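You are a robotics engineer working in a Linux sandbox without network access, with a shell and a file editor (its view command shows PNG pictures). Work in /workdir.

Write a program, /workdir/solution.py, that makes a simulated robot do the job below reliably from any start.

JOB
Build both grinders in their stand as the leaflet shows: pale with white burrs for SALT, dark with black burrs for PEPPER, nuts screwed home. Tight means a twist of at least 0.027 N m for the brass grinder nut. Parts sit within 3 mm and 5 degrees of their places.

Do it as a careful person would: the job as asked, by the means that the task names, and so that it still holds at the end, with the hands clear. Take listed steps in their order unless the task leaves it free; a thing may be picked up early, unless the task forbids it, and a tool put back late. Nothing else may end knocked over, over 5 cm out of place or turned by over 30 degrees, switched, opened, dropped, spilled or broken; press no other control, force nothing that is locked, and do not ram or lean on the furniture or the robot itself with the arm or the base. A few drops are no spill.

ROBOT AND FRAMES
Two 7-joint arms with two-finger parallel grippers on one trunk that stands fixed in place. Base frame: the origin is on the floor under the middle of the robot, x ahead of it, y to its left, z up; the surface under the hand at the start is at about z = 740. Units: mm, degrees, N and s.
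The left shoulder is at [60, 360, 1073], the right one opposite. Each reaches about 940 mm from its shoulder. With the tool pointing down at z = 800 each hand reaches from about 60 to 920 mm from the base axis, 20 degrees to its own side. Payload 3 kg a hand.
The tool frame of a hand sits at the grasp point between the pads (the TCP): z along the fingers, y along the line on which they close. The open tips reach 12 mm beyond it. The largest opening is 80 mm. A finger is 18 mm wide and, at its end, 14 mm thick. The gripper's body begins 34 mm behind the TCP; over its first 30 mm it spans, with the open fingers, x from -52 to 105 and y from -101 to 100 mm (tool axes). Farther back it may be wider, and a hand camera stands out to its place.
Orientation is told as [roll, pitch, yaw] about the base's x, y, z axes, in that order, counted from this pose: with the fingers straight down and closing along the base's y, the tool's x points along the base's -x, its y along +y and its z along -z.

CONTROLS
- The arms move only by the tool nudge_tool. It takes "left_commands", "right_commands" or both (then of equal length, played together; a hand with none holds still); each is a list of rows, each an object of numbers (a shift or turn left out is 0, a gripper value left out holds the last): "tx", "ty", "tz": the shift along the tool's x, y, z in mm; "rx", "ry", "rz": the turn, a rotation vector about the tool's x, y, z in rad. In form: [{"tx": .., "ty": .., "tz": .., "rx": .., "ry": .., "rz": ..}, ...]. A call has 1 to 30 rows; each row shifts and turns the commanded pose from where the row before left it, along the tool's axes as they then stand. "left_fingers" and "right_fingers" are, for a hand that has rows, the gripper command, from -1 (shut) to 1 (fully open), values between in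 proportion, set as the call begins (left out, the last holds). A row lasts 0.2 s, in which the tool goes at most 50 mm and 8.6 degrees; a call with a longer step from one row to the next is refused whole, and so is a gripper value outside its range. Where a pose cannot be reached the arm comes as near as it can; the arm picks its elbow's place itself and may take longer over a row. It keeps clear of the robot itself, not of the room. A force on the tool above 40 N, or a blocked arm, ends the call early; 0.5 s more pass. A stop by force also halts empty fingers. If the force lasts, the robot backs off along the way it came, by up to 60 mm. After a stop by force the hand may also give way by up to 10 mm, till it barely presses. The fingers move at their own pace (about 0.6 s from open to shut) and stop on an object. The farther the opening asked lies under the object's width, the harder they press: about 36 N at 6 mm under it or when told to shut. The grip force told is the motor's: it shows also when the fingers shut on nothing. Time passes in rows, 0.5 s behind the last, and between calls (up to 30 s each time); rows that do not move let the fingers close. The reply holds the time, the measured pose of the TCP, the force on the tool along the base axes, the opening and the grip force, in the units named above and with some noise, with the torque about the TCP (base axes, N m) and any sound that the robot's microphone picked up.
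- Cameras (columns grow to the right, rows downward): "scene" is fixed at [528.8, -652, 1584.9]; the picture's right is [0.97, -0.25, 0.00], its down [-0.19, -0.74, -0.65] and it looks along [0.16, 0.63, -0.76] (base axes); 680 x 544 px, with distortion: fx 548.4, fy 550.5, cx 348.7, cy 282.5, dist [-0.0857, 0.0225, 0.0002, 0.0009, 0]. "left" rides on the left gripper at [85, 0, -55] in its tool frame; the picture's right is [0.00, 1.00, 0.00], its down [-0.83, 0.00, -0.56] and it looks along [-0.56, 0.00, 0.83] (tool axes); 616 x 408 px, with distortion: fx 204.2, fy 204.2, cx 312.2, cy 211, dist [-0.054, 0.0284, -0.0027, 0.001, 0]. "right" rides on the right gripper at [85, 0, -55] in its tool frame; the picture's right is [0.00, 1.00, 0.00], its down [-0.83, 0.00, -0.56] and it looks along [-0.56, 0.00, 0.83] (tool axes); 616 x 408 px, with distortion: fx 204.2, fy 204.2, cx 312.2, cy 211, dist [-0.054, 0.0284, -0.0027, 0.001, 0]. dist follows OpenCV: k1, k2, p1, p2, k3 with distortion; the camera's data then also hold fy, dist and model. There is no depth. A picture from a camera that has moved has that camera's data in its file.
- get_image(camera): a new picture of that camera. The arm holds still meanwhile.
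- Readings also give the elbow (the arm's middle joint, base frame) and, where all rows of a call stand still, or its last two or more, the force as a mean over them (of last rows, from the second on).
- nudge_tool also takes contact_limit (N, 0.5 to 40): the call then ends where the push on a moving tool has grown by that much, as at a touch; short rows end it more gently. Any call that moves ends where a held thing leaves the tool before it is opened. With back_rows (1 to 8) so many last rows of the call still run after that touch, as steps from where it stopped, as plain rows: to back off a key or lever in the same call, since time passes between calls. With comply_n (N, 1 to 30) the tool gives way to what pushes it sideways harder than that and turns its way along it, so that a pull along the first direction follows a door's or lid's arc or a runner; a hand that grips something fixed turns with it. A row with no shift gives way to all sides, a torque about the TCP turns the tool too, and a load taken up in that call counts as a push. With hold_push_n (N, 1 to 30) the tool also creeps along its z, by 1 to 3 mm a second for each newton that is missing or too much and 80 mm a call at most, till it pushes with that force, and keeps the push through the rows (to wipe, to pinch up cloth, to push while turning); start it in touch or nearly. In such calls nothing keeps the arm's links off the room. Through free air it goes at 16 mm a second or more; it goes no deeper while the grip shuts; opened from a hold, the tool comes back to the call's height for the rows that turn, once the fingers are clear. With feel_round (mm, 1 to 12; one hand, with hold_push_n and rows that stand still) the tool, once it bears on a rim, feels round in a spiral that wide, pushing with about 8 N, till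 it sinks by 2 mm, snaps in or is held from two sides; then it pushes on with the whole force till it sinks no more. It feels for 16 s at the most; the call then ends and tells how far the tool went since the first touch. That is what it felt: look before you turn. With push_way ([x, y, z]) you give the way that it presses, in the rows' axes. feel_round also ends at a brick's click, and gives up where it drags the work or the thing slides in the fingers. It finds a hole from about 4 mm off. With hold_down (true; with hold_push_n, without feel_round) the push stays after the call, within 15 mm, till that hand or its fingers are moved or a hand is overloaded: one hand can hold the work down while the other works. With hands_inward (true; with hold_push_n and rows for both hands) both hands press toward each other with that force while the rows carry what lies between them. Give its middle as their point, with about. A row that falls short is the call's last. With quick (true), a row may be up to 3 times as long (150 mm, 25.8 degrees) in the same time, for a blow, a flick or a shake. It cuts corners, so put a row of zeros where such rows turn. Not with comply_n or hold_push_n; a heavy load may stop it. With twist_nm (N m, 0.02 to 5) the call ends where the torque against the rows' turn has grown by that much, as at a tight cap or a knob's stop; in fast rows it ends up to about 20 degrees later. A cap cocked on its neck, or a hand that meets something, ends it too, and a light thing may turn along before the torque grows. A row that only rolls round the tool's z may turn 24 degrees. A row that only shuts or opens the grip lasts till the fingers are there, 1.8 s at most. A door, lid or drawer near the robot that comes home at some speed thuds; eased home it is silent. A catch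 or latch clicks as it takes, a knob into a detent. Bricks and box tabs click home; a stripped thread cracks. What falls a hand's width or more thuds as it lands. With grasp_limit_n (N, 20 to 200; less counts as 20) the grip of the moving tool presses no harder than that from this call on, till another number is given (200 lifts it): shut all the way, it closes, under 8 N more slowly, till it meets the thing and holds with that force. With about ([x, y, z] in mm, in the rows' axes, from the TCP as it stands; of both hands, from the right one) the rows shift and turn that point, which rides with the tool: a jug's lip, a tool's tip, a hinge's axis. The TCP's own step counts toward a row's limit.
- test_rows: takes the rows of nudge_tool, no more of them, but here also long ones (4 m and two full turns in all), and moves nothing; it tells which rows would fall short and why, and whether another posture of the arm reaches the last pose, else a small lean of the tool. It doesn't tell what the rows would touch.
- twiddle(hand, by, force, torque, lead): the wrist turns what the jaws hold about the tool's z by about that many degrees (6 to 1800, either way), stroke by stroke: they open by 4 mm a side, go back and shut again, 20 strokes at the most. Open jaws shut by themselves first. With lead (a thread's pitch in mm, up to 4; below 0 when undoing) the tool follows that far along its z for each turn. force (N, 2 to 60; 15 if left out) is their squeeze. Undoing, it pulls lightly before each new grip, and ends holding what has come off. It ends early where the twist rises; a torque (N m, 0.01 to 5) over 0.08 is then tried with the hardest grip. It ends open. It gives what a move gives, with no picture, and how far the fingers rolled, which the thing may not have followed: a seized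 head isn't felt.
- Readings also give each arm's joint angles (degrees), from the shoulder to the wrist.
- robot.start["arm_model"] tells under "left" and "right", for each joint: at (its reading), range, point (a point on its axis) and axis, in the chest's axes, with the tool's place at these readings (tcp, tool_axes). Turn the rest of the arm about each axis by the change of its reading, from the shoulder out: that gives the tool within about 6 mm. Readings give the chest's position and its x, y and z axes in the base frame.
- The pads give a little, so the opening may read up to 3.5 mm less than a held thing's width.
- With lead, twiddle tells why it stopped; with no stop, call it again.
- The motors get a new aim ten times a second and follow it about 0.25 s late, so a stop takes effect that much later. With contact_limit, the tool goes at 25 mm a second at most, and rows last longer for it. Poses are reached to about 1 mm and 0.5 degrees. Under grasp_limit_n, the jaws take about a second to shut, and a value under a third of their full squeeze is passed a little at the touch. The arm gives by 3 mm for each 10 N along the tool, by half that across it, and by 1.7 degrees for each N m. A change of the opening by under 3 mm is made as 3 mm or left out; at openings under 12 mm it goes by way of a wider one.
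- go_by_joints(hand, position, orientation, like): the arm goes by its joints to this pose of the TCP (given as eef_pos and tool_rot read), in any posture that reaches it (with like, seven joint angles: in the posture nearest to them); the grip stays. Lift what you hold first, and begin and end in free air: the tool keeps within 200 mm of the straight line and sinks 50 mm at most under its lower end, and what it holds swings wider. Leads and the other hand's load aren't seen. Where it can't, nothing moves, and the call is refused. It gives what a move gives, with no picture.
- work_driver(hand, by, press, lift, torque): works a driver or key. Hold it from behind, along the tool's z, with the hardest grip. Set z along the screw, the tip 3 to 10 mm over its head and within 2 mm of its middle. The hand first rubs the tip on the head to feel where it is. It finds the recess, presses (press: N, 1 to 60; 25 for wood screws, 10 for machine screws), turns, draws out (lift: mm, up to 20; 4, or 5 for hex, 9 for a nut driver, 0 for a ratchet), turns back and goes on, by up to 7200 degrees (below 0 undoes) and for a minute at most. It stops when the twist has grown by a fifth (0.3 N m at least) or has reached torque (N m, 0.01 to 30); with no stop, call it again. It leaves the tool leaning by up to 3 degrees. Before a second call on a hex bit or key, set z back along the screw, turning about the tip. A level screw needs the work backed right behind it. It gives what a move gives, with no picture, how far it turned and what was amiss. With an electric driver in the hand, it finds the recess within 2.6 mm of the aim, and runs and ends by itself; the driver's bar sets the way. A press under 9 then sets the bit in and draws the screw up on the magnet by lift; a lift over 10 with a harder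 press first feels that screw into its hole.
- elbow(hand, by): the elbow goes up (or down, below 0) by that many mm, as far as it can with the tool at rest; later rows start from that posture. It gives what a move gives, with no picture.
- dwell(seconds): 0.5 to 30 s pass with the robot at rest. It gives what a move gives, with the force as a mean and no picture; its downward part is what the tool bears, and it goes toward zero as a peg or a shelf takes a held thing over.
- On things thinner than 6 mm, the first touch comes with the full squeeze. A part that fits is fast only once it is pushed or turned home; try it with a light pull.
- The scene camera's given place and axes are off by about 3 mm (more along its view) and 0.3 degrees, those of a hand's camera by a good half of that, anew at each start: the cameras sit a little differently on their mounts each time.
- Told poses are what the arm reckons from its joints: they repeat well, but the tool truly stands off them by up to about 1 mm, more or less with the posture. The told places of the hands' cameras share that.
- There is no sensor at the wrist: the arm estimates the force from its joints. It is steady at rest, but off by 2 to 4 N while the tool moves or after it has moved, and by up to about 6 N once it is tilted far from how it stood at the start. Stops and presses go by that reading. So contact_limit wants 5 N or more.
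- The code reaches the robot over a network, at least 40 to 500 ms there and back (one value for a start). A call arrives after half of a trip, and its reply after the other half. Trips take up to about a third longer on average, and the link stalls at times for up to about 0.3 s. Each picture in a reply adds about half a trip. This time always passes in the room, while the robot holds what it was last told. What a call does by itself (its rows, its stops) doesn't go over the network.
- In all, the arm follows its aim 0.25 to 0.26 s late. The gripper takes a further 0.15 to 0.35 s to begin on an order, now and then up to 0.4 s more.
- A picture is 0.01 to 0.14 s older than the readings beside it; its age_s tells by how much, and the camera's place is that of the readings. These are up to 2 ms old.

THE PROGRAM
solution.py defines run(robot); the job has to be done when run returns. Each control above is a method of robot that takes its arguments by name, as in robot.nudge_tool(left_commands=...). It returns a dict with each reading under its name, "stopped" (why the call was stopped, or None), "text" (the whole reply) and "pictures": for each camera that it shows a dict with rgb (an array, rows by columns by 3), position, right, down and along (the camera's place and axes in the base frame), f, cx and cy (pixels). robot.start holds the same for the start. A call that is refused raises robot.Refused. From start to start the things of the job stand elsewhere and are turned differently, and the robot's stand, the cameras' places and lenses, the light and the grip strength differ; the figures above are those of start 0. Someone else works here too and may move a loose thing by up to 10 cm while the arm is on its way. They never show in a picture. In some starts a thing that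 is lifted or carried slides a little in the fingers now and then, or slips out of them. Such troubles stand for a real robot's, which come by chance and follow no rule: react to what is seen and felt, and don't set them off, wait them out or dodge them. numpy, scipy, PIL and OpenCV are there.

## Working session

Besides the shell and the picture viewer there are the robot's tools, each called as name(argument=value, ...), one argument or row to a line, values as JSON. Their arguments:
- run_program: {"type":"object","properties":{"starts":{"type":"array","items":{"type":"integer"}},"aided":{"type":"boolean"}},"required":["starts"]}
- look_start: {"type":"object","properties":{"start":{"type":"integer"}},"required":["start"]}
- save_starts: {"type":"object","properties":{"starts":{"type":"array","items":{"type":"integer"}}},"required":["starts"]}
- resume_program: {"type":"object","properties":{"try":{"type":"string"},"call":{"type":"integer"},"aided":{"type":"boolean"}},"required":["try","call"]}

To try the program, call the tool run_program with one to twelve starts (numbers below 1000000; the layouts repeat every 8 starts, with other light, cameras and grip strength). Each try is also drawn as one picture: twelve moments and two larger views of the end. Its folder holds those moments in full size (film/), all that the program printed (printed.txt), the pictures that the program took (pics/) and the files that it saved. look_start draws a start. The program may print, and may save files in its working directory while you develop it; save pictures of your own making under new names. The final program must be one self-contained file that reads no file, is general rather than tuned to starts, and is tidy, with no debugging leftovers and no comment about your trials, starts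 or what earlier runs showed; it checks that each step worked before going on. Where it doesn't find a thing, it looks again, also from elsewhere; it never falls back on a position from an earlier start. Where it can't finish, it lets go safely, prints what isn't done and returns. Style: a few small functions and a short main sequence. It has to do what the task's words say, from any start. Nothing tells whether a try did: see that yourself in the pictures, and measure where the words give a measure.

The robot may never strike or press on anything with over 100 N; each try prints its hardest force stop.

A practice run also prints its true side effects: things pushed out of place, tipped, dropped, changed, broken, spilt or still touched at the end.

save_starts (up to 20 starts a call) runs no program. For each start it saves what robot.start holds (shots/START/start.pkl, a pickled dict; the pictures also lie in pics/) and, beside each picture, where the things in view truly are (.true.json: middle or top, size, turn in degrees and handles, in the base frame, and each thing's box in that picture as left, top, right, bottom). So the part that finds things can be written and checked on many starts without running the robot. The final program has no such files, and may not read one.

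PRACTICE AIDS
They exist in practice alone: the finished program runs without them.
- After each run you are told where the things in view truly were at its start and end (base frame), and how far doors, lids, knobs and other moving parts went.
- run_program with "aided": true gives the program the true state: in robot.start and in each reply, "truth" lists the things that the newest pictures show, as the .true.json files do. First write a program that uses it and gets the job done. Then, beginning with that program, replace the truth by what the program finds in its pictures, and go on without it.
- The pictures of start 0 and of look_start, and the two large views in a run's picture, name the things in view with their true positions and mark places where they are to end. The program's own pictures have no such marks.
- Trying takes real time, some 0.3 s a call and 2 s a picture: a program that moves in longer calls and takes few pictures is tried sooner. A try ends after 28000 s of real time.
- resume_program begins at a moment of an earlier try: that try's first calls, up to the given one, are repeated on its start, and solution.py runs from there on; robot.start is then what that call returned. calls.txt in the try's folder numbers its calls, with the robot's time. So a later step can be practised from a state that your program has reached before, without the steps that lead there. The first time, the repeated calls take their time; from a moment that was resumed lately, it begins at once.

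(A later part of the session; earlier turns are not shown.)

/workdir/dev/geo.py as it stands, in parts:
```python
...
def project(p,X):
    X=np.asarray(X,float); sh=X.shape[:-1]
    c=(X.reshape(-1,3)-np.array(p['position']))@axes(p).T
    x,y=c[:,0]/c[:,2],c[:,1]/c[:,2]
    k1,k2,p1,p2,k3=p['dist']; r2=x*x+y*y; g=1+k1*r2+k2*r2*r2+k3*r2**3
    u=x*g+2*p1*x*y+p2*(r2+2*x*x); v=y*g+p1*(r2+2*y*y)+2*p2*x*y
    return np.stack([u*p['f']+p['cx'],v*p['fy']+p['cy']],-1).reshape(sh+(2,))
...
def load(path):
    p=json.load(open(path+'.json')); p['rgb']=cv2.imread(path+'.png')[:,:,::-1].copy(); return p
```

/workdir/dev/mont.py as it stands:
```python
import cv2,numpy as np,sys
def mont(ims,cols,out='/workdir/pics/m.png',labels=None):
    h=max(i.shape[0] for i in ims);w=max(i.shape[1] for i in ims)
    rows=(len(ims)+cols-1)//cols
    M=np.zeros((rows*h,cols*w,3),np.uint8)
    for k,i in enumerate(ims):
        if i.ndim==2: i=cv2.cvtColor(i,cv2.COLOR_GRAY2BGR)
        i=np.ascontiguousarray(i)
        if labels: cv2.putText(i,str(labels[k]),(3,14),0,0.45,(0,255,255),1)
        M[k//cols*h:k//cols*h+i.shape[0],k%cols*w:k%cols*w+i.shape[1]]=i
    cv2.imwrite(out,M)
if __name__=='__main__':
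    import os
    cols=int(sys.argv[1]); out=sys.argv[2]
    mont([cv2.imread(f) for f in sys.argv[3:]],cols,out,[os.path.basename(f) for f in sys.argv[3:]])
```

View /workdir/pics/a.png

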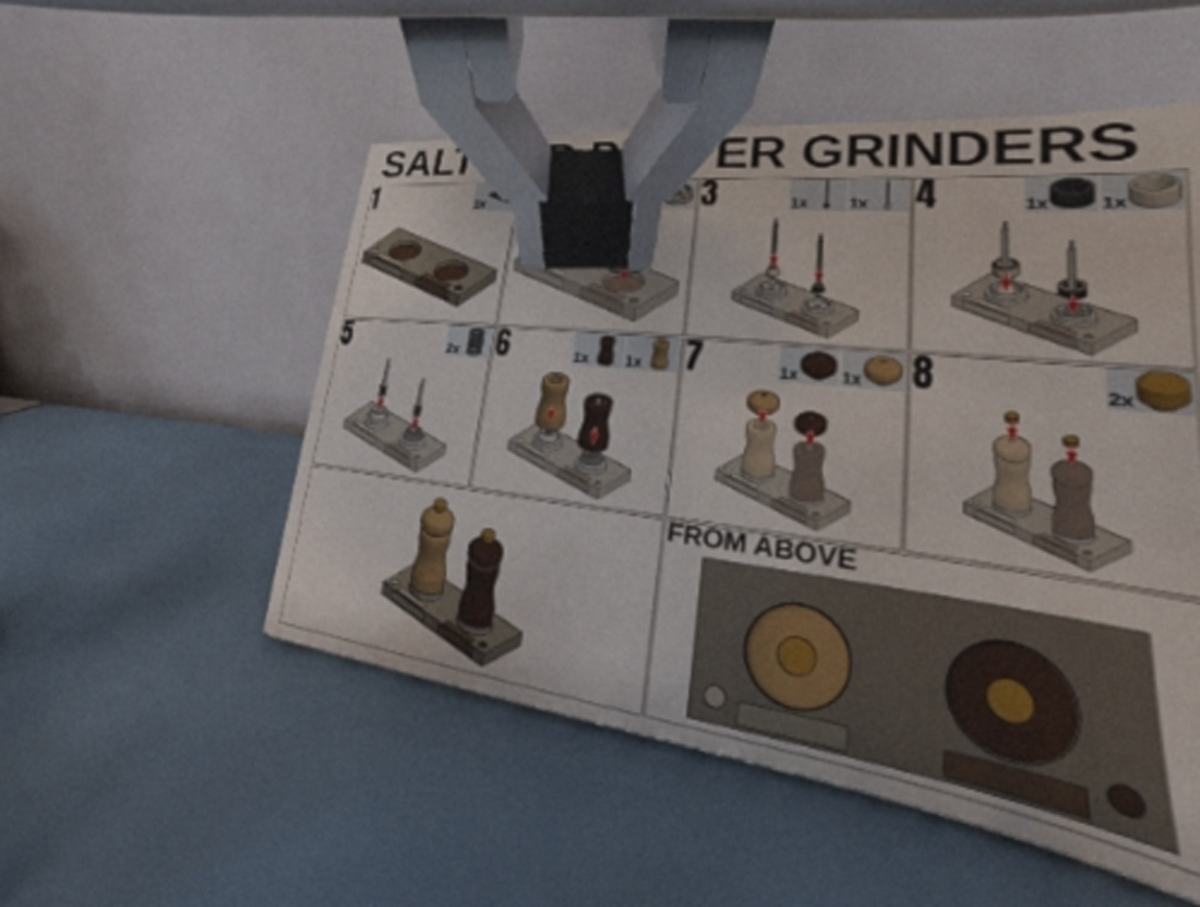

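View /workdir/pics/b.png

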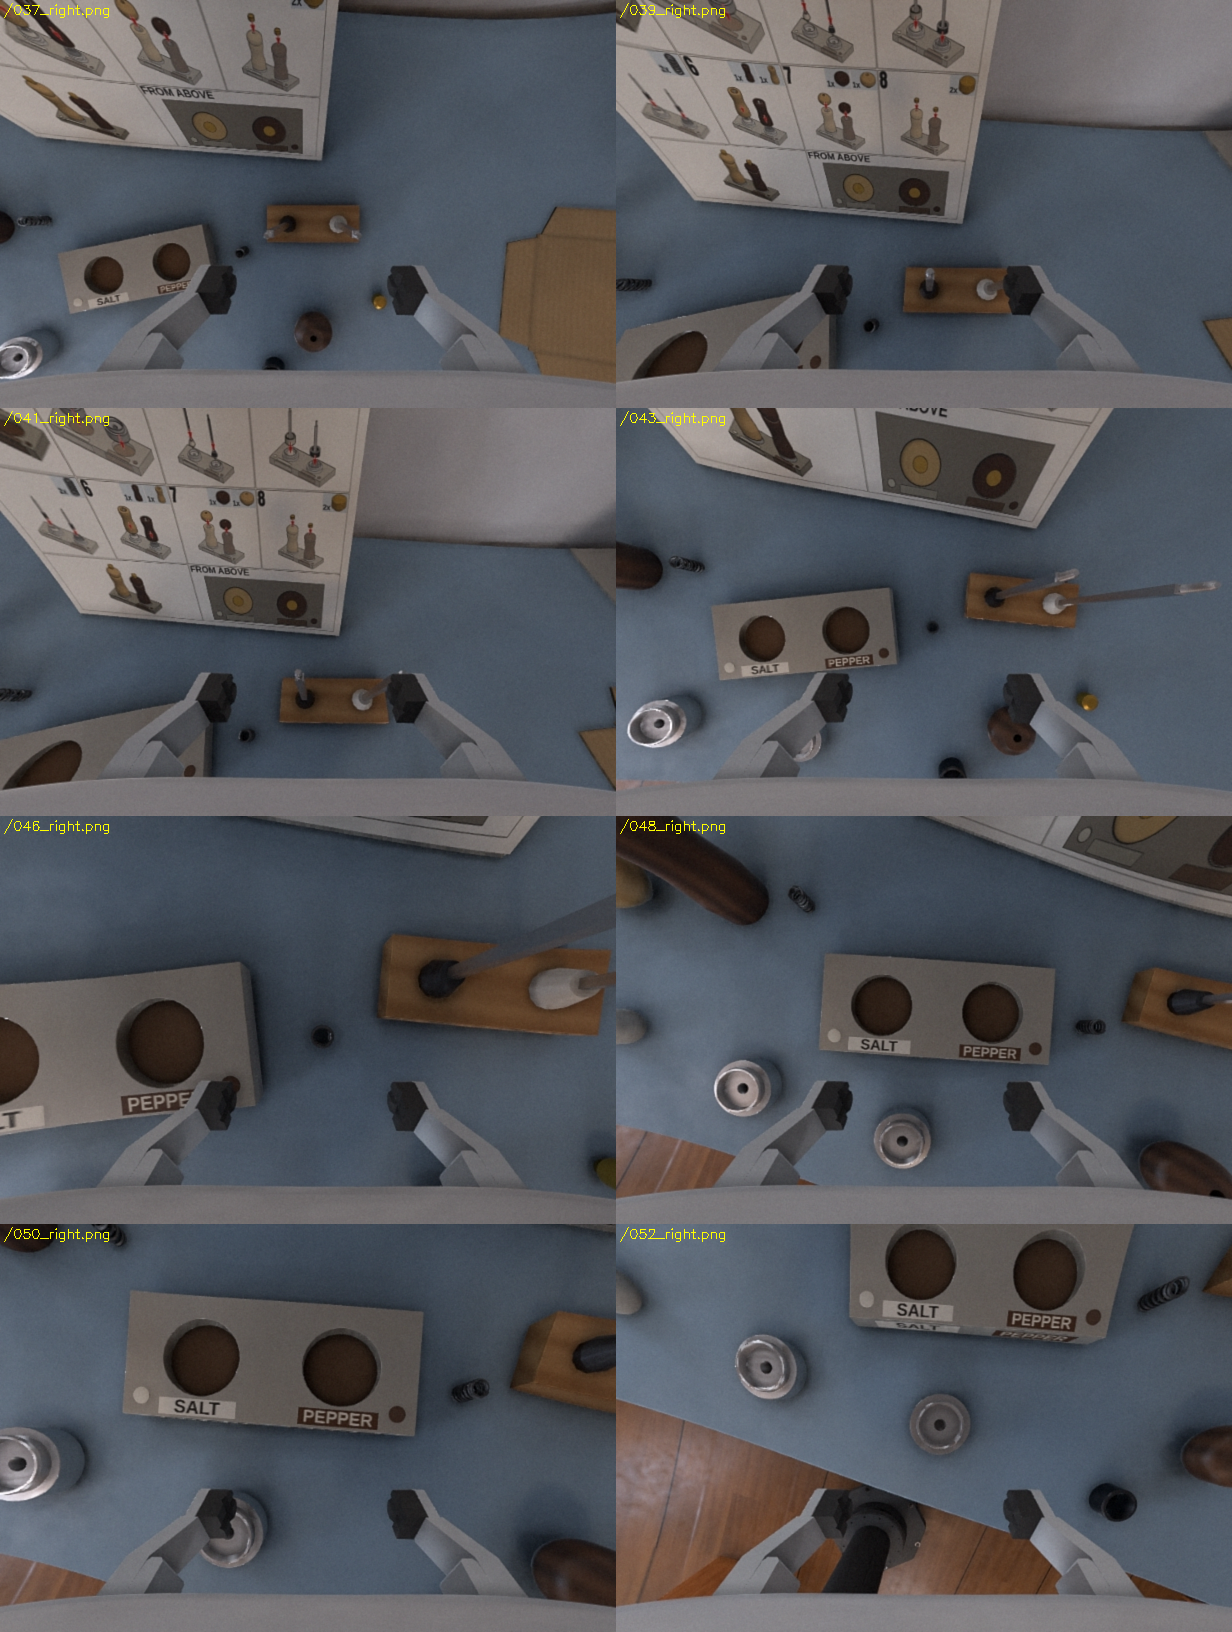

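View /workdir/pics/c.png

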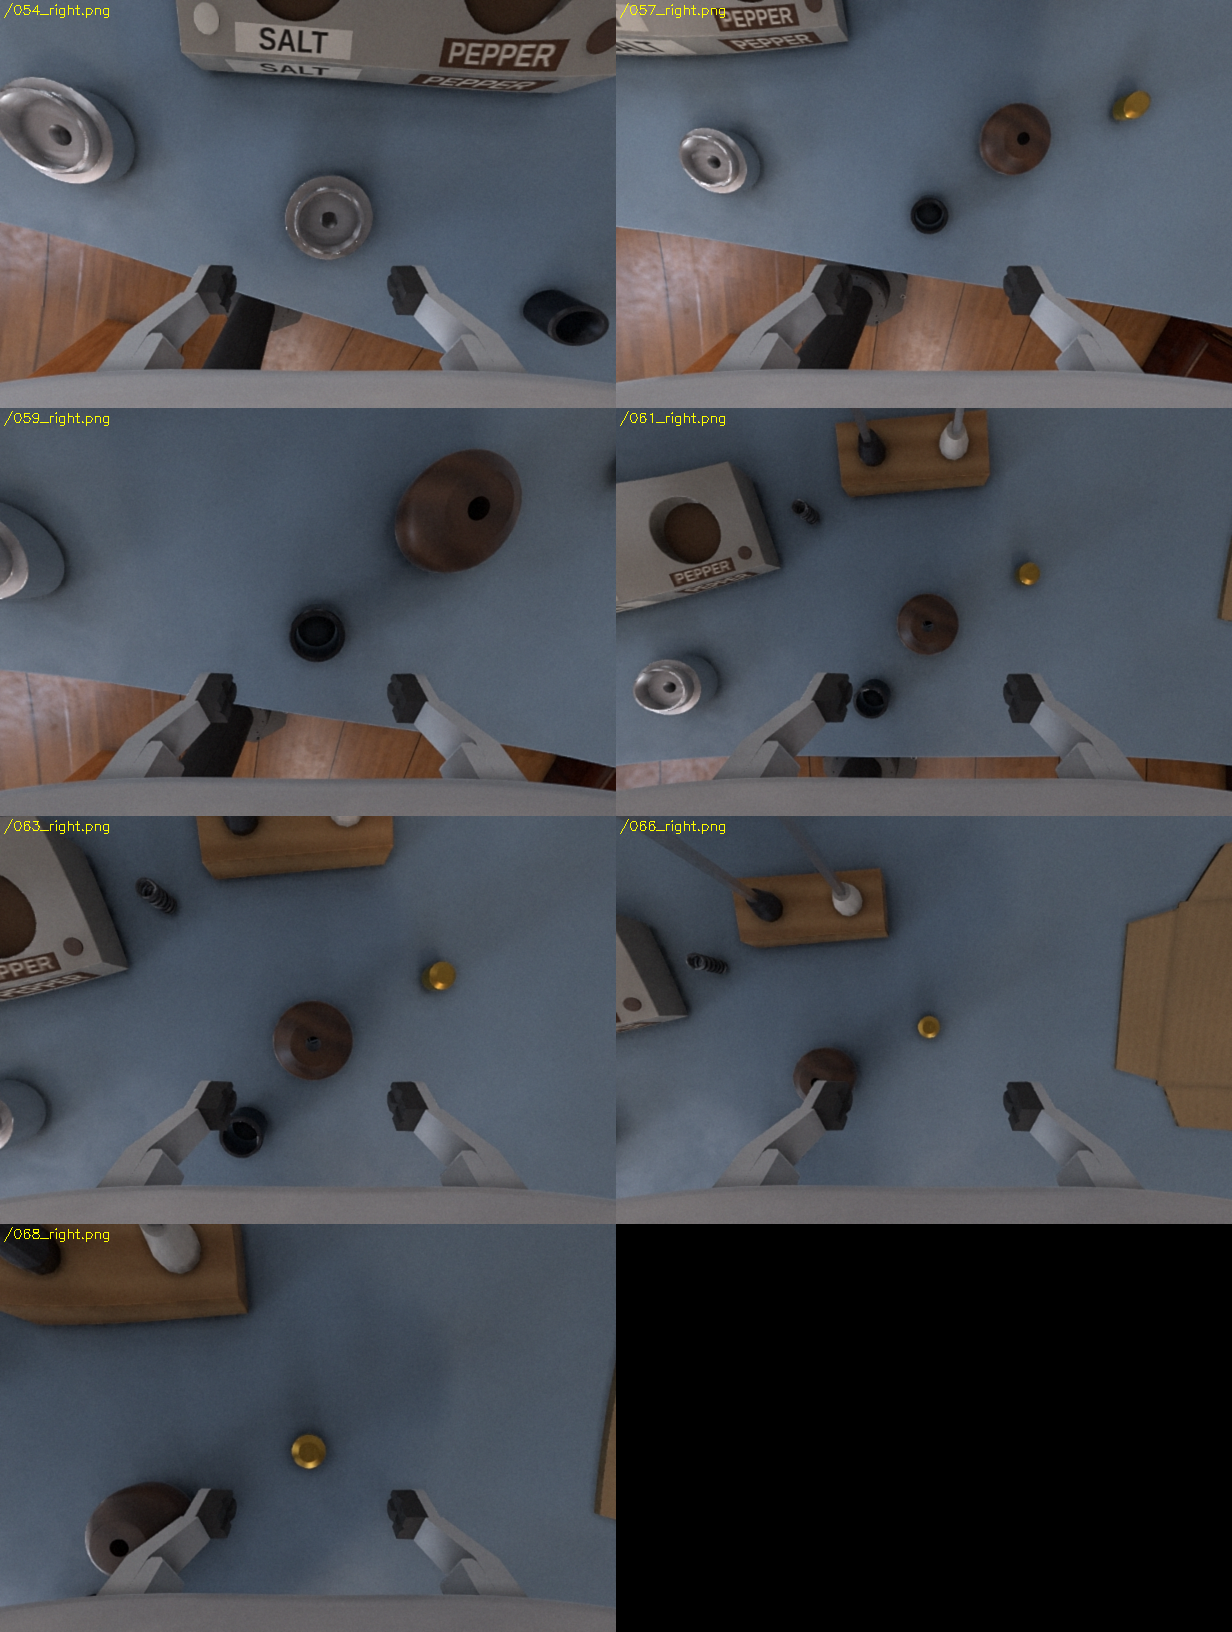

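```bash
cd /workdir; python - <<'EOF'
import cv2,glob,sys,numpy as np
sys.path.insert(0,'dev')
from mont import mont
def crop(f,x,y,r,g=0.6):
    im=cv2.imread(f); im=cv2.copyMakeBorder(im,100,100,100,100,0)[y+100-r:y+100+r,x+100-r:x+100+r]
    im=(255*(im/255.)**g).astype(np.uint8)
    return cv2.resize(im,(400,400),interpolation=cv2.INTER_CUBIC)
A='runs/004_start0/pics/';B='runs/003_start0/pics/'
mont([crop(A+'063_right.png',313,225,44),crop(A+'061_right.png',312,216,34),crop(A+'059_right.png',317,226,34,.4),crop(A+'054_right.png',329,217,48),
crop(A+'043_right.png',440,175,40),crop(A+'043_right.png',570,185,45),crop(A+'039_right.png',314,283,24),crop(A+'046_right.png',322,220,20,.4),
crop(A+'068_right.png',309,227,24),crop(B+'056_left.png',312,209,32),crop(B+'065_left.png',312,205,55,.5),crop(B+'069_left.png',336,86,36),
crop(A+'054_right.png',68,130,70),crop(A+'046_right.png',440,160,40,.5),crop(A+'046_right.png',560,170,50),crop(A+'063_right.png',157,79,30,.5)],4,'pics/a.png')
EOF
```

```text
(no output)
```

View /workdir/pics/a.png

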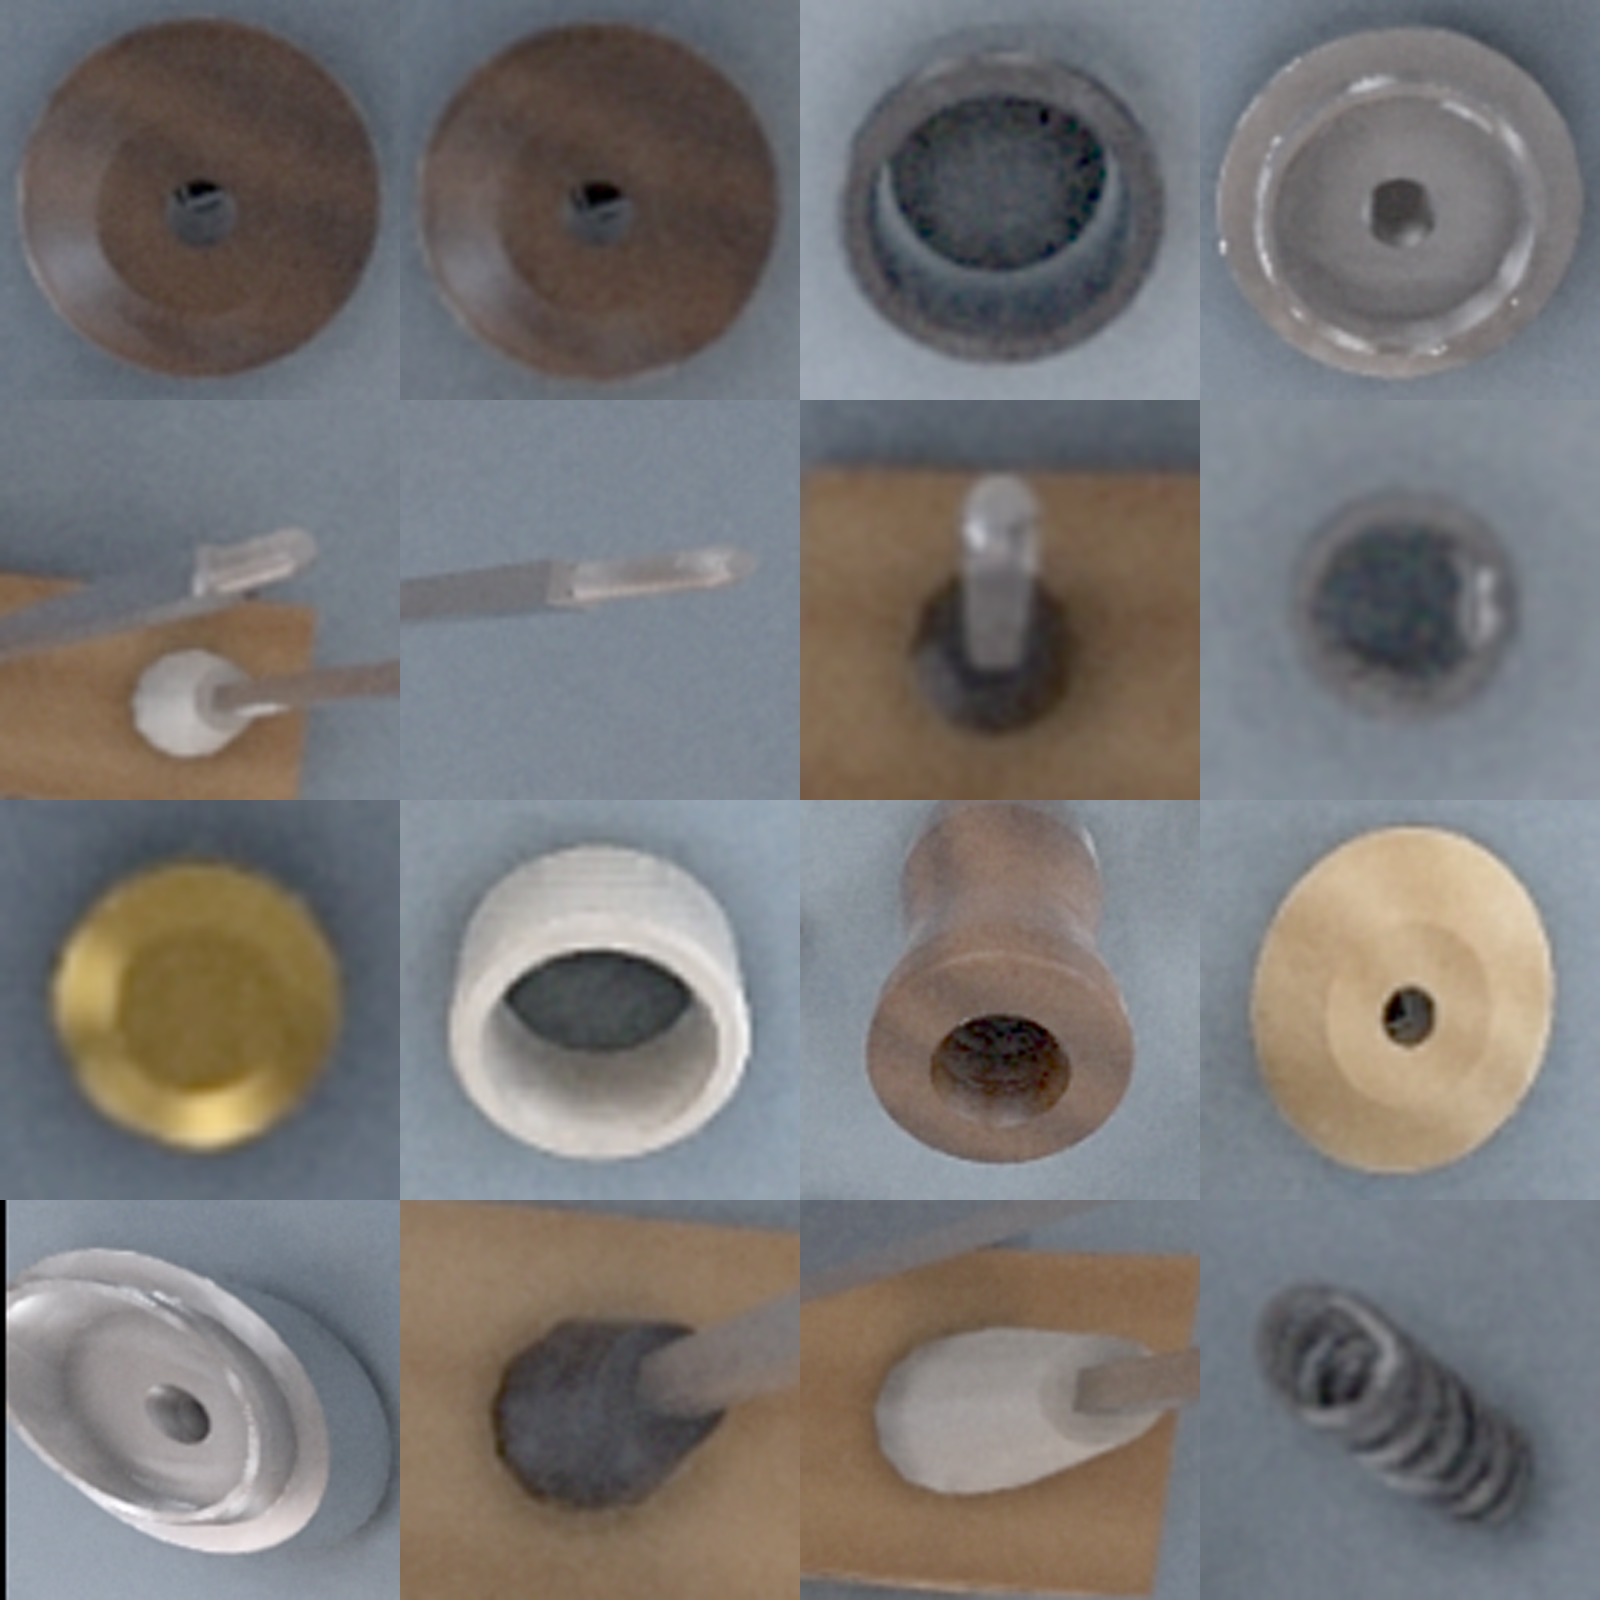

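```bash
cd /workdir; cat >> dev/geo.py <<'EOF'
def ortho(p,c,z,half,res=4):
    n=int(2*half*res); g=(np.arange(n)+.5)/res-half
    X=np.stack([c[0]-g[:,None]+0*g[None,:],c[1]-g[None,:]+0*g[:,None],np.full((n,n),float(z))],-1)
    uv=project(p,X).astype(np.float32)
    return cv2.remap(p['rgb'],uv[...,0],uv[...,1],cv2.INTER_CUBIC)
def vortho(p,c,z0,z1,half,res=6):
    d=np.array(c[:2])-np.array(p['position'][:2]); d/=np.linalg.norm(d); r=np.array([d[1],-d[0]])
    g=(np.arange(int(2*half*res))+.5)/res-half; zs=z1-(np.arange(int((z1-z0)*res))+.5)/res
    X=np.stack([c[0]+r[0]*g[None,:]+0*zs[:,None],c[1]+r[1]*g[None,:]+0*zs[:,None],zs[:,None]+0*g[None,:]],-1)
    uv=project(p,X).astype(np.float32)
    return cv2.remap(p['rgb'],uv[...,0],uv[...,1],cv2.INTER_CUBIC)
def gam(im,g=0.6): return np.ascontiguousarray((255*(im/255.)**g).astype(np.uint8)[:,:,::-1])
EOF
python - <<'EOF'
import sys; sys.path.insert(0,'dev')
from geo import *
A='runs/004_start0/pics/'
for n in ('048','050'):
    p=load(A+n+'_right')
    o=gam(ortho(p,(774,-31),762,125,5))
    c=625
    for s in (-48,48):
        x=s*np.cos(np.radians(-74));y=s*np.sin(np.radians(-74))
        cv2.circle(o,(int(c-y*5),int(c-x*5)),140,(0,0,255),1)
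    a=np.radians(-74);u=np.array([np.cos(a),np.sin(a)]);v=np.array([-u[1],u[0]])
    P=np.array([u*i*105+v*j*44 for i,j in ((1,1),(1,-1),(-1,-1),(-1,1))])
    cv2.polylines(o,[np.int32(c-P[:,::-1]*5)],True,(0,0,255))
    cv2.imwrite(f'pics/{n}.png',o[250:1000])
cv2.imwrite('pics/a.png',np.vstack([cv2.imread('pics/048.png'),cv2.imread('pics/050.png')]))
EOF
```

```text
(no output)
```

View /workdir/pics/a.png

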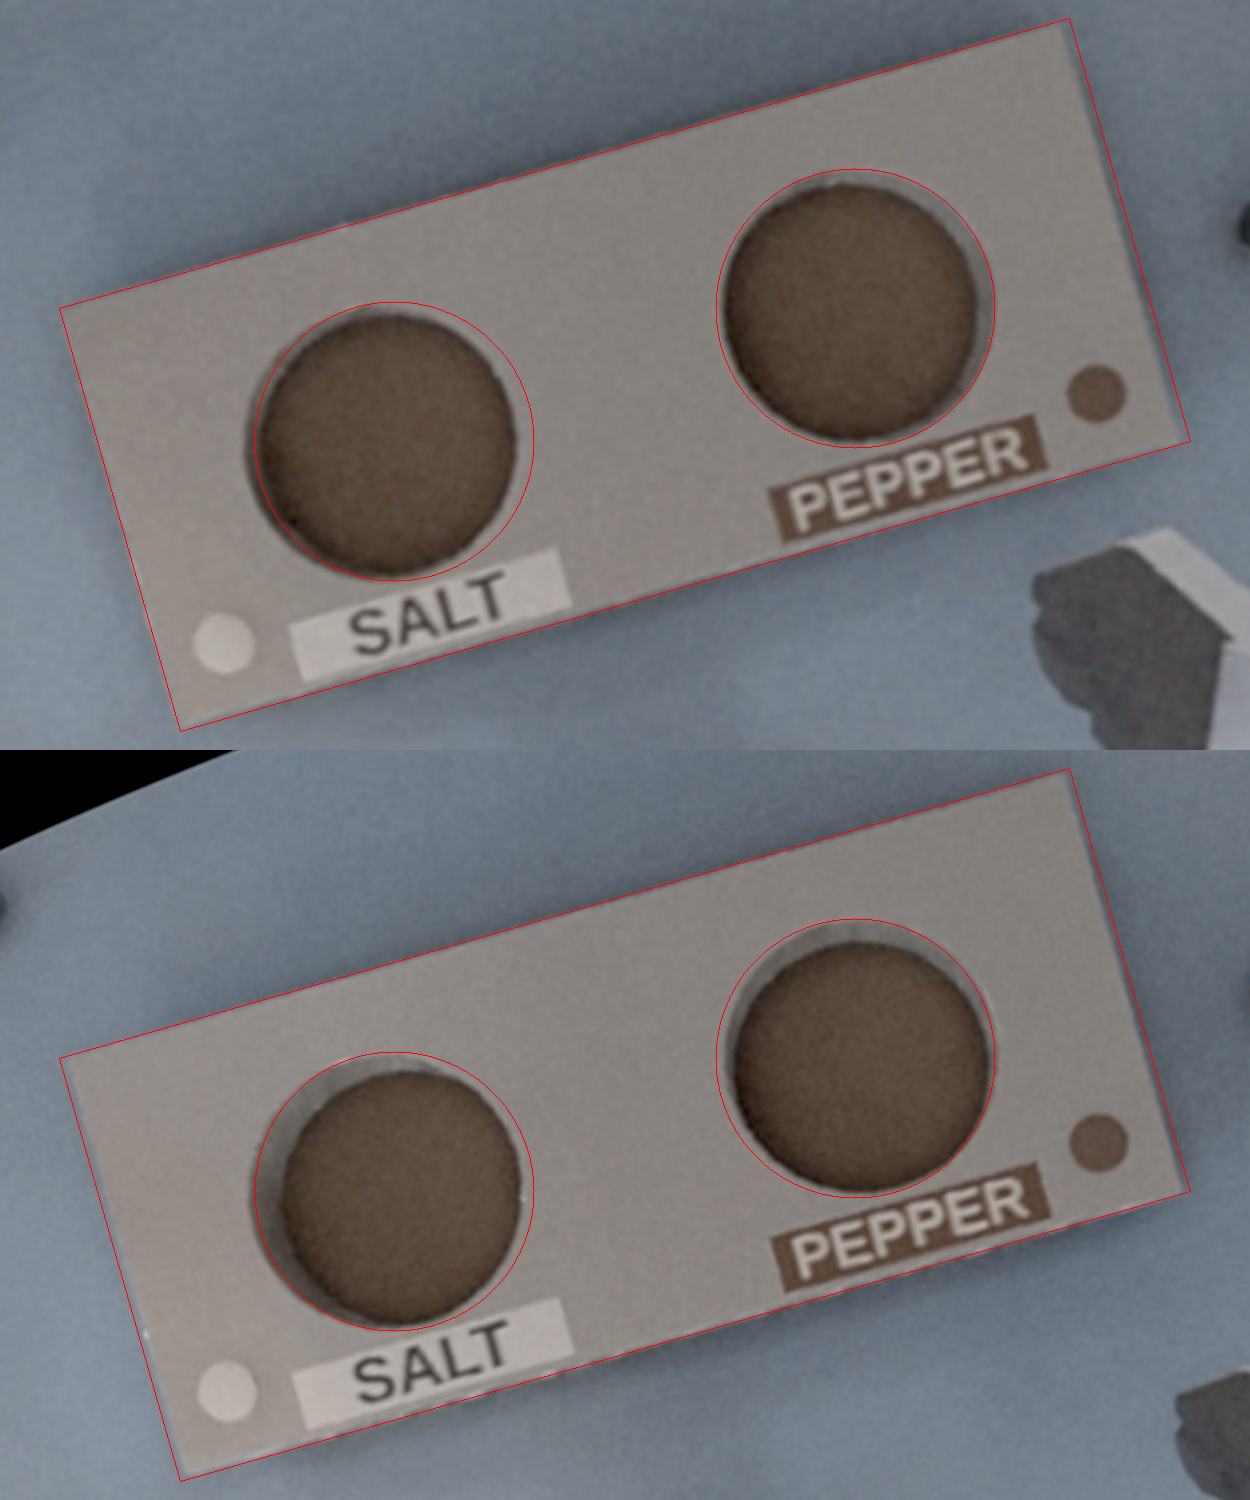

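```bash
cd /workdir; cat > dev/base.py <<'EOF'
import numpy as np, cv2, json, pickle, os, time
from scipy.spatial.transform import Rotation as Rot
np.set_printoptions(precision=1,suppress=True,linewidth=200)
R0=np.diag([-1.,1,-1])
Z=np.array([0,0,1.])
def rot(rpy): return Rot.from_euler('xyz',rpy,degrees=True).as_matrix()@R0
def tool(tilt,head,flip=1):
    return Rot.from_euler('ZY',[head,-tilt],degrees=True).as_matrix()@R0@(np.diag([-1.,-1,1]) if flip else np.eye(3))
def rpy(R): return [float(x) for x in Rot.from_matrix(R@R0).as_euler('xyz',degrees=True)]
class Bot:
    def __init__(s,robot):
        s.r=robot; s.last=robot.start; s.cmd={h:s.pose(h) for h in ('left','right')}; s.truth=robot.start.get('truth')
    def pose(s,h): return np.array(s.last[h+'_eef_pos'],float), rot(s.last[h+'_tool_rot'])
    def call(s,name,**kw):
        s.last=getattr(s.r,name)(**kw)
        if 'truth' in s.last: s.truth=s.last['truth']
        ex=[l for l in s.last['text'].split('\n') if not l.startswith(('t:','left_','right_','chest','left joints','right joints'))]
        if ex: print('   >>',ex)
        return s.last
    def pic(s,h):
        r=s.r.get_image(camera=h)
        if 'truth' in r: s.truth=r['truth']
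        return r['pictures'][h]
    def rows(s,h,p,R,step=45,turn=8):
        p0,Ra=s.cmd[h]
        rv=Rot.from_matrix(Ra.T@R).as_rotvec()
        n=int(max(1,np.ceil(np.linalg.norm(p-p0)/step),np.ceil(np.degrees(np.linalg.norm(rv))/turn)))
        out=[]
        for i in range(n):
            Ri=Ra@Rot.from_rotvec(rv*i/n).as_matrix()
            d=Ri.T@(p-p0)/n
            out.append(dict(zip(('tx','ty','tz','rx','ry','rz'),map(float,[*d,*(rv/n)]))))
        return out
    def go(s,h,p,R=None,step=45,turn=8,**kw):
        p=np.array(p,float); R=s.cmd[h][1] if R is None else R
        rows=s.rows(h,p,R,step,turn)
        for i in range(0,len(rows),30):
            r=s.call('nudge_tool',**{h+'_commands':rows[i:i+30]},**kw)
            if r['stopped'] or 'reach' in r['text']:
                s.cmd[h]=s.pose(h); return r
        s.cmd[h]=(p,R)
        return r
    def grip(s,h,w,**kw):
        return s.call('nudge_tool',**{h+'_commands':[{}]*2,h+'_fingers':w/40-1},**kw)
    def flip(s,h):
        sg=1 if h=='left' else -1
        s.call('nudge_tool',**{h+'_commands':[{'rz':sg*np.pi/9}]*9})
        s.cmd[h]=(s.cmd[h][0],s.cmd[h][1]@np.diag([-1.,-1,1]))
    def show(s,h,tag=''):
        r=s.last
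        print(tag,'t',r['t'],r[h+'_eef_pos'],'err',s.pose(h)[0]-s.cmd[h][0],r[h+'_tool_rot'],'F',r[h+'_contact_force'],'M',r[h+'_moment'],'w',r[h+'_grip_width'],r[h+'_gripper_force'],r['stopped'])
    def find(s,name,near=None):
        c=[t for t in s.truth if t['name']==name]
        if near is not None: c.sort(key=lambda t:np.linalg.norm(np.array(t['centre'][:2])-near[:2]))
        return c[0] if c else None
EOF
cat dev/base.py > solution.py; cat >> solution.py <<'EOF'
def run(robot):
    b=Bot(robot); h='right'
    for p,hd in (([610,-65,776],25),([600,-245,776],20),([675,-288,790],0),([735,-381,776],0),([815,-330,790],20),([815,-330,850],20),([815,-330,890],20),([795,-180,780],15)):
        p=np.array(p,float)
        b.go(h,p+[0,0,100],tool(30,hd,0)); b.go(h,p); b.show(h); b.pic(h); b.go(h,p+[0,0,100])
    b.go(h,[600,-350,1000],tool(0,0,0))
    h='left'
    for p,hd in (([625,252,776],0),([750,278,790],0),([770,193,790],0),([770,193,830],0)):
        p=np.array(p,float)
        b.go(h,p+[0,0,100],tool(30,hd,0)); b.go(h,p); b.show(h); b.pic(h); b.go(h,p+[0,0,100])
EOF
```

```text
(no output)
```

run_program(
  starts=[0],
  aided=true,
)

```text
start 0: the program ran to its end; ended at 51 s after 49 calls; force stops 0; side effects: none; picture: runs/005_start0/film.png
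truly, at the start (base frame, mm): grinder stand middle [774.0, -31.0, 751.0], turned -74.0 degrees; grinder foot middle [640.0, 118.0, 751.0], turned -84.0 degrees; white burr shaft middle [861.0, -310.0, 818.0], turned -86.0 degrees; white burr ring middle [654.0, 252.0, 749.0], turned -58.0 degrees; grinder spring middle [829.0, 127.0, 751.0], turned -107.0 degrees; pale grinder body middle [895.0, 302.0, 785.0], turned -94.0 degrees; pale grinder crown middle [784.0, 278.0, 759.0], turned -73.0 degrees; grinder foot middle [646.0, -42.0, 751.0], turned -58.0 degrees; black burr shaft middle [856.0, -240.0, 818.0], turned -86.0 degrees; black burr ring middle [632.0, -233.0, 749.0], turned -67.0 degrees; grinder spring middle [809.0, -176.0, 751.0], turned -97.0 degrees; dark grinder body middle [813.0, 193.0, 785.0], turned -80.0 degrees; dark grinder crown middle [707.0, -288.0, 759.0], turned -72.0 degrees; brass grinder nut middle [886.0, 370.0, 748.0], turned -130.0 degrees; brass grinder nut middle [752.0, -381.0, 748.0], turned -68.0 degrees; shaft block middle [858.0, -275.0, 749.0], turned -86.0 degrees
truly, at the end (base frame, mm): grinder stand middle [774.0, -31.0, 751.0], turned -74.0 degrees; grinder foot middle [640.0, 118.0, 751.0], turned -84.0 degrees; white burr shaft middle [861.0, -310.0, 818.0], turned -86.0 degrees; white burr ring middle [654.0, 252.0, 749.0], turned -58.0 degrees; grinder spring middle [829.0, 127.0, 751.0], turned -107.0 degrees; pale grinder body middle [895.0, 302.0, 785.0], turned -94.0 degrees; pale grinder crown middle [784.0, 278.0, 759.0], turned -73.0 degrees; grinder foot middle [646.0, -42.0, 751.0], turned -58.0 degrees; black burr shaft middle [856.0, -240.0, 818.0], turned -86.0 degrees; black burr ring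 middle [632.0, -233.0, 749.0], turned -67.0 degrees; grinder spring middle [809.0, -176.0, 751.0], turned -97.0 degrees; dark grinder body middle [813.0, 193.0, 785.0], turned -80.0 degrees; dark grinder crown middle [707.0, -288.0, 759.0], turned -72.0 degrees; brass grinder nut middle [886.0, 370.0, 748.0], turned -130.0 degrees; brass grinder nut middle [752.0, -381.0, 748.0], turned -68.0 degrees; shaft block middle [858.0, -275.0, 749.0], turned -86.0 degrees
 t 2.7 [610.0, -64.2, 775.9] err [ 0.   0.8 -0.1] [0.1, -29.9, 25.1] F [-1.3, 1.1, 0.8] M [-0.1, 0.11, 0.0] w 80.1 0.1 None
 t 6.8 [599.5, -244.6, 775.8] err [-0.5  0.4 -0.2] [0.1, -29.9, 20.0] F [-1.7, 1.6, 0.9] M [-0.06, 0.13, 0.15] w 80.1 0.1 None
 t 10.4 [674.4, -287.6, 789.8] err [-0.6  0.4 -0.2] [-0.2, -29.9, 0.2] F [-1.5, 0.5, 1.5] M [0.0, 0.08, 0.03] w 80.1 0.1 None
 t 14.1 [735.1, -380.9, 776.1] err [0.1 0.1 0.1] [0.1, -29.9, -0.1] F [-1.9, 0.0, 1.1] M [0.07, 0.07, 0.01] w 80.1 0.0 None
 t 17.8 [814.9, -329.3, 790.0] err [-0.1  0.7  0. ] [0.0, -30.1, 19.7] F [-1.5, 0.7, 0.6] M [-0.01, 0.07, 0.04] w 80.1 0.1 None
 t 21.3 [815.2, -329.5, 849.7] err [ 0.2  0.5 -0.3] [0.0, -30.1, 19.8] F [-0.7, 0.3, -0.2] M [-0.13, 0.07, -0.11] w 80.1 0.0 None
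 t 24.8 [815.0, -329.6, 889.7] err [ 0.   0.4 -0.3] [0.0, -30.0, 19.8] F [-2.8, -0.2, 0.0] M [0.04, -0.07, -0.07] w 80.1 0.0 None
 t 29.8 [795.0, -180.6, 779.9] err [ 0.  -0.6 -0.1] [-0.2, -30.0, 14.9] F [-1.7, 0.7, -1.0] M [0.0, 0.02, -0.04] w 80.1 0.0 None
 t 36.8 [625.0, 252.4, 776.6] err [0.  0.4 0.6] [-0.3, -30.0, 0.1] F [1.2, 0.0, 0.0] M [0.08, 0.14, 0.08] w 80.1 0.0 None
 t 41.4 [750.1, 278.3, 790.3] err [0.1 0.3 0.3] [-0.3, -30.0, 0.1] F [0.4, 0.7, -1.7] M [0.06, -0.06, 0.07] w 80.1 0.0 None
 t 46.3 [769.3, 193.3, 790.3] err [-0.7  0.3  0.3] [-0.2, -29.9, 0.1] F [2.0, 2.0, -0.6] M [-0.12, 0.13, -0.06] w 80.1 0.0 None
 t 49.6 [769.3, 192.6, 830.5] err [-0.7 -0.4  0.5] [-0.2, -30.0, 0.0] F [0.6, 0.3, -0.2] M [0.07, 0.06, 0.12] w 80.1 0.1 None
```

```bash
cd /workdir; python - <<'EOF'
import sys,glob; sys.path.insert(0,'dev')
from geo import *
from mont import mont
f=sorted(glob.glob('runs/005_start0/pics/*.png'))[3:]
C=[(646,-42),(632,-233),(707,-288),(752,-381),(861,-310),(861,-310),(861,-310),(809,-176),(654,252),(784,278),(813,193),(813,193)]
Z0=[730,730,730,730,740,800,845,730,730,730,730,780]
ims=[]
for x,c,z0 in zip(f,C,Z0):
    p=load(x[:-4]); o=gam(vortho(p,c,z0,z0+60,33,6))
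    for z in range(z0,z0+60,5):
        y=int((z0+60-z)*6); cv2.line(o,(0,y),(14,y),(0,0,255)); 
        if z%10==0: cv2.putText(o,str(z),(15,y+4),0,.35,(0,0,255))
    for r in range(-30,31,5): cv2.line(o,(198+r*6,0),(198+r*6,12 if r%10 else 24),(0,0,255))
    ims.append(o)
mont(ims,4,'pics/a.png')
EOF
```

```text
(no output)
```

View /workdir/pics/a.png

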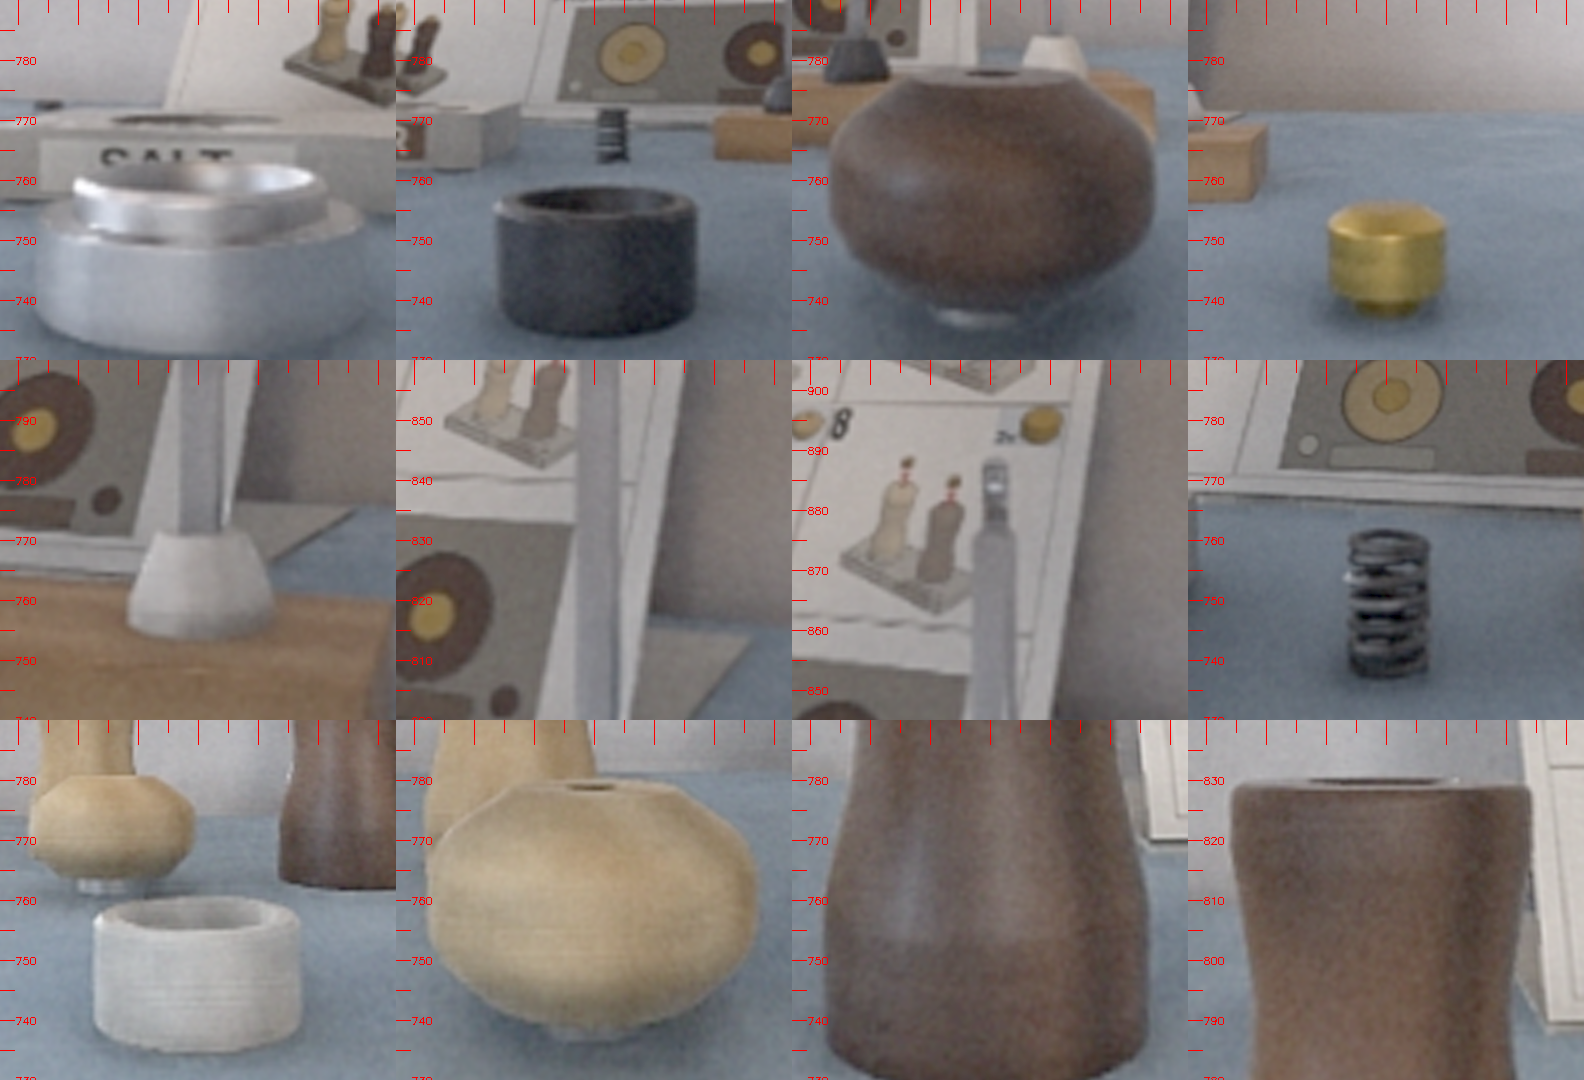

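```bash
cd /workdir; cat >> dev/base.py <<'EOF'
SH={'left':np.array([60,360.]),'right':np.array([60,-360.])}
def radial(h,p): d=np.array(p[:2])-SH[h]; return float(np.degrees(np.arctan2(d[1],d[0])))
def other(h): return 'left' if h=='right' else 'right'
def park(b,h): b.go(h,b.cmd[h][0]*[1,1,0]+[0,0,max(960,b.cmd[h][0][2])]); b.go(h,[620,400*(1 if h=='left' else -1),1000],tool(20,0))
def pick(b,h,t,dz,tilt,w,head=None,zup=960,**kw):
    c=np.array(t['centre']); p=np.array([c[0],c[1],t['foot_top_z'][0]+dz])
    hd=radial(h,c) if head is None else head
    b.go(h,[c[0],c[1],zup],tool(tilt,hd),**{h+'_fingers':w/40-1})
    b.go(h,p+[0,0,30]); b.go(h,p,step=8); b.show(h,'at '+t['name']); b.grip(h,0,**kw); b.grip(h,0); b.show(h,'gripped'); b.pic(h); b.show(h)
    b.go(h,p+[0,0,20],step=5); b.go(h,[c[0],c[1],zup],step=30); b.pic(h); print('held',b.find(t['name'],c))
def pocket(b,i):
    t=b.stand; a=np.radians(t['yaw']); return np.array(t['centre'][:2])+(48 if i else -48)*np.array([np.cos(a),np.sin(a)])
def state(b):
    b.pic('scene')
    for t in b.truth:
        if np.linalg.norm(np.array(t['centre'][:2])-b.stand['centre'][:2])<90: print('    ',t['name'],t['centre'],t['yaw'],t['tilt'],t['foot_top_z'])
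def put(b,h,name,xy,z0,z1,tilt,w,head=None,zup=960,lim=8):
    hd=radial(h,xy) if head is None else head
    b.go(h,[*xy,max(zup,z0)],tool(tilt,hd),step=30); b.go(h,[*xy,z0],step=25); b.pic(h); print('over',xy,b.find(name,xy))
    b.go(h,[*xy,z1],step=3,contact_limit=lim); b.show(h,'down'); b.pic(h); print('   ',b.find(name,xy))
    b.grip(h,w); b.go(h,[*xy,max(zup,z0)],step=25); b.pic(h); state(b)
EOF
cat dev/base.py > solution.py; cat >> solution.py <<'EOF'
def run(robot):
    b=Bot(robot); b.stand=b.find('grinder stand'); T={(t['name'],t['centre'][1]>50):t for t in b.truth}
    for h in ('left','right'): b.flip(h); park(b,h)
    for i,h in enumerate(('left','right')):
        pick(b,h,T['grinder foot',i==0],21.5,20,75,zup=850)
        put(b,h,'grinder foot',pocket(b,i),795,777.5,20,70,zup=850); park(b,h)
    h='right'
    for i,n in enumerate(('white burr shaft','black burr shaft')):
        pick(b,h,T[n,False],118,30,40,head=4,zup=940)
        if i==0:
            b.go(h,[760,-100,960],tool(30,20)); b.go('left',[740,20,830],tool(30,-90,1),step=30) if 0 else None
        put(b,h,n,pocket(b,i),893,860,30,30,head=16,zup=940,lim=6)
    park(b,h)
EOF
```

```text
(no output)
```

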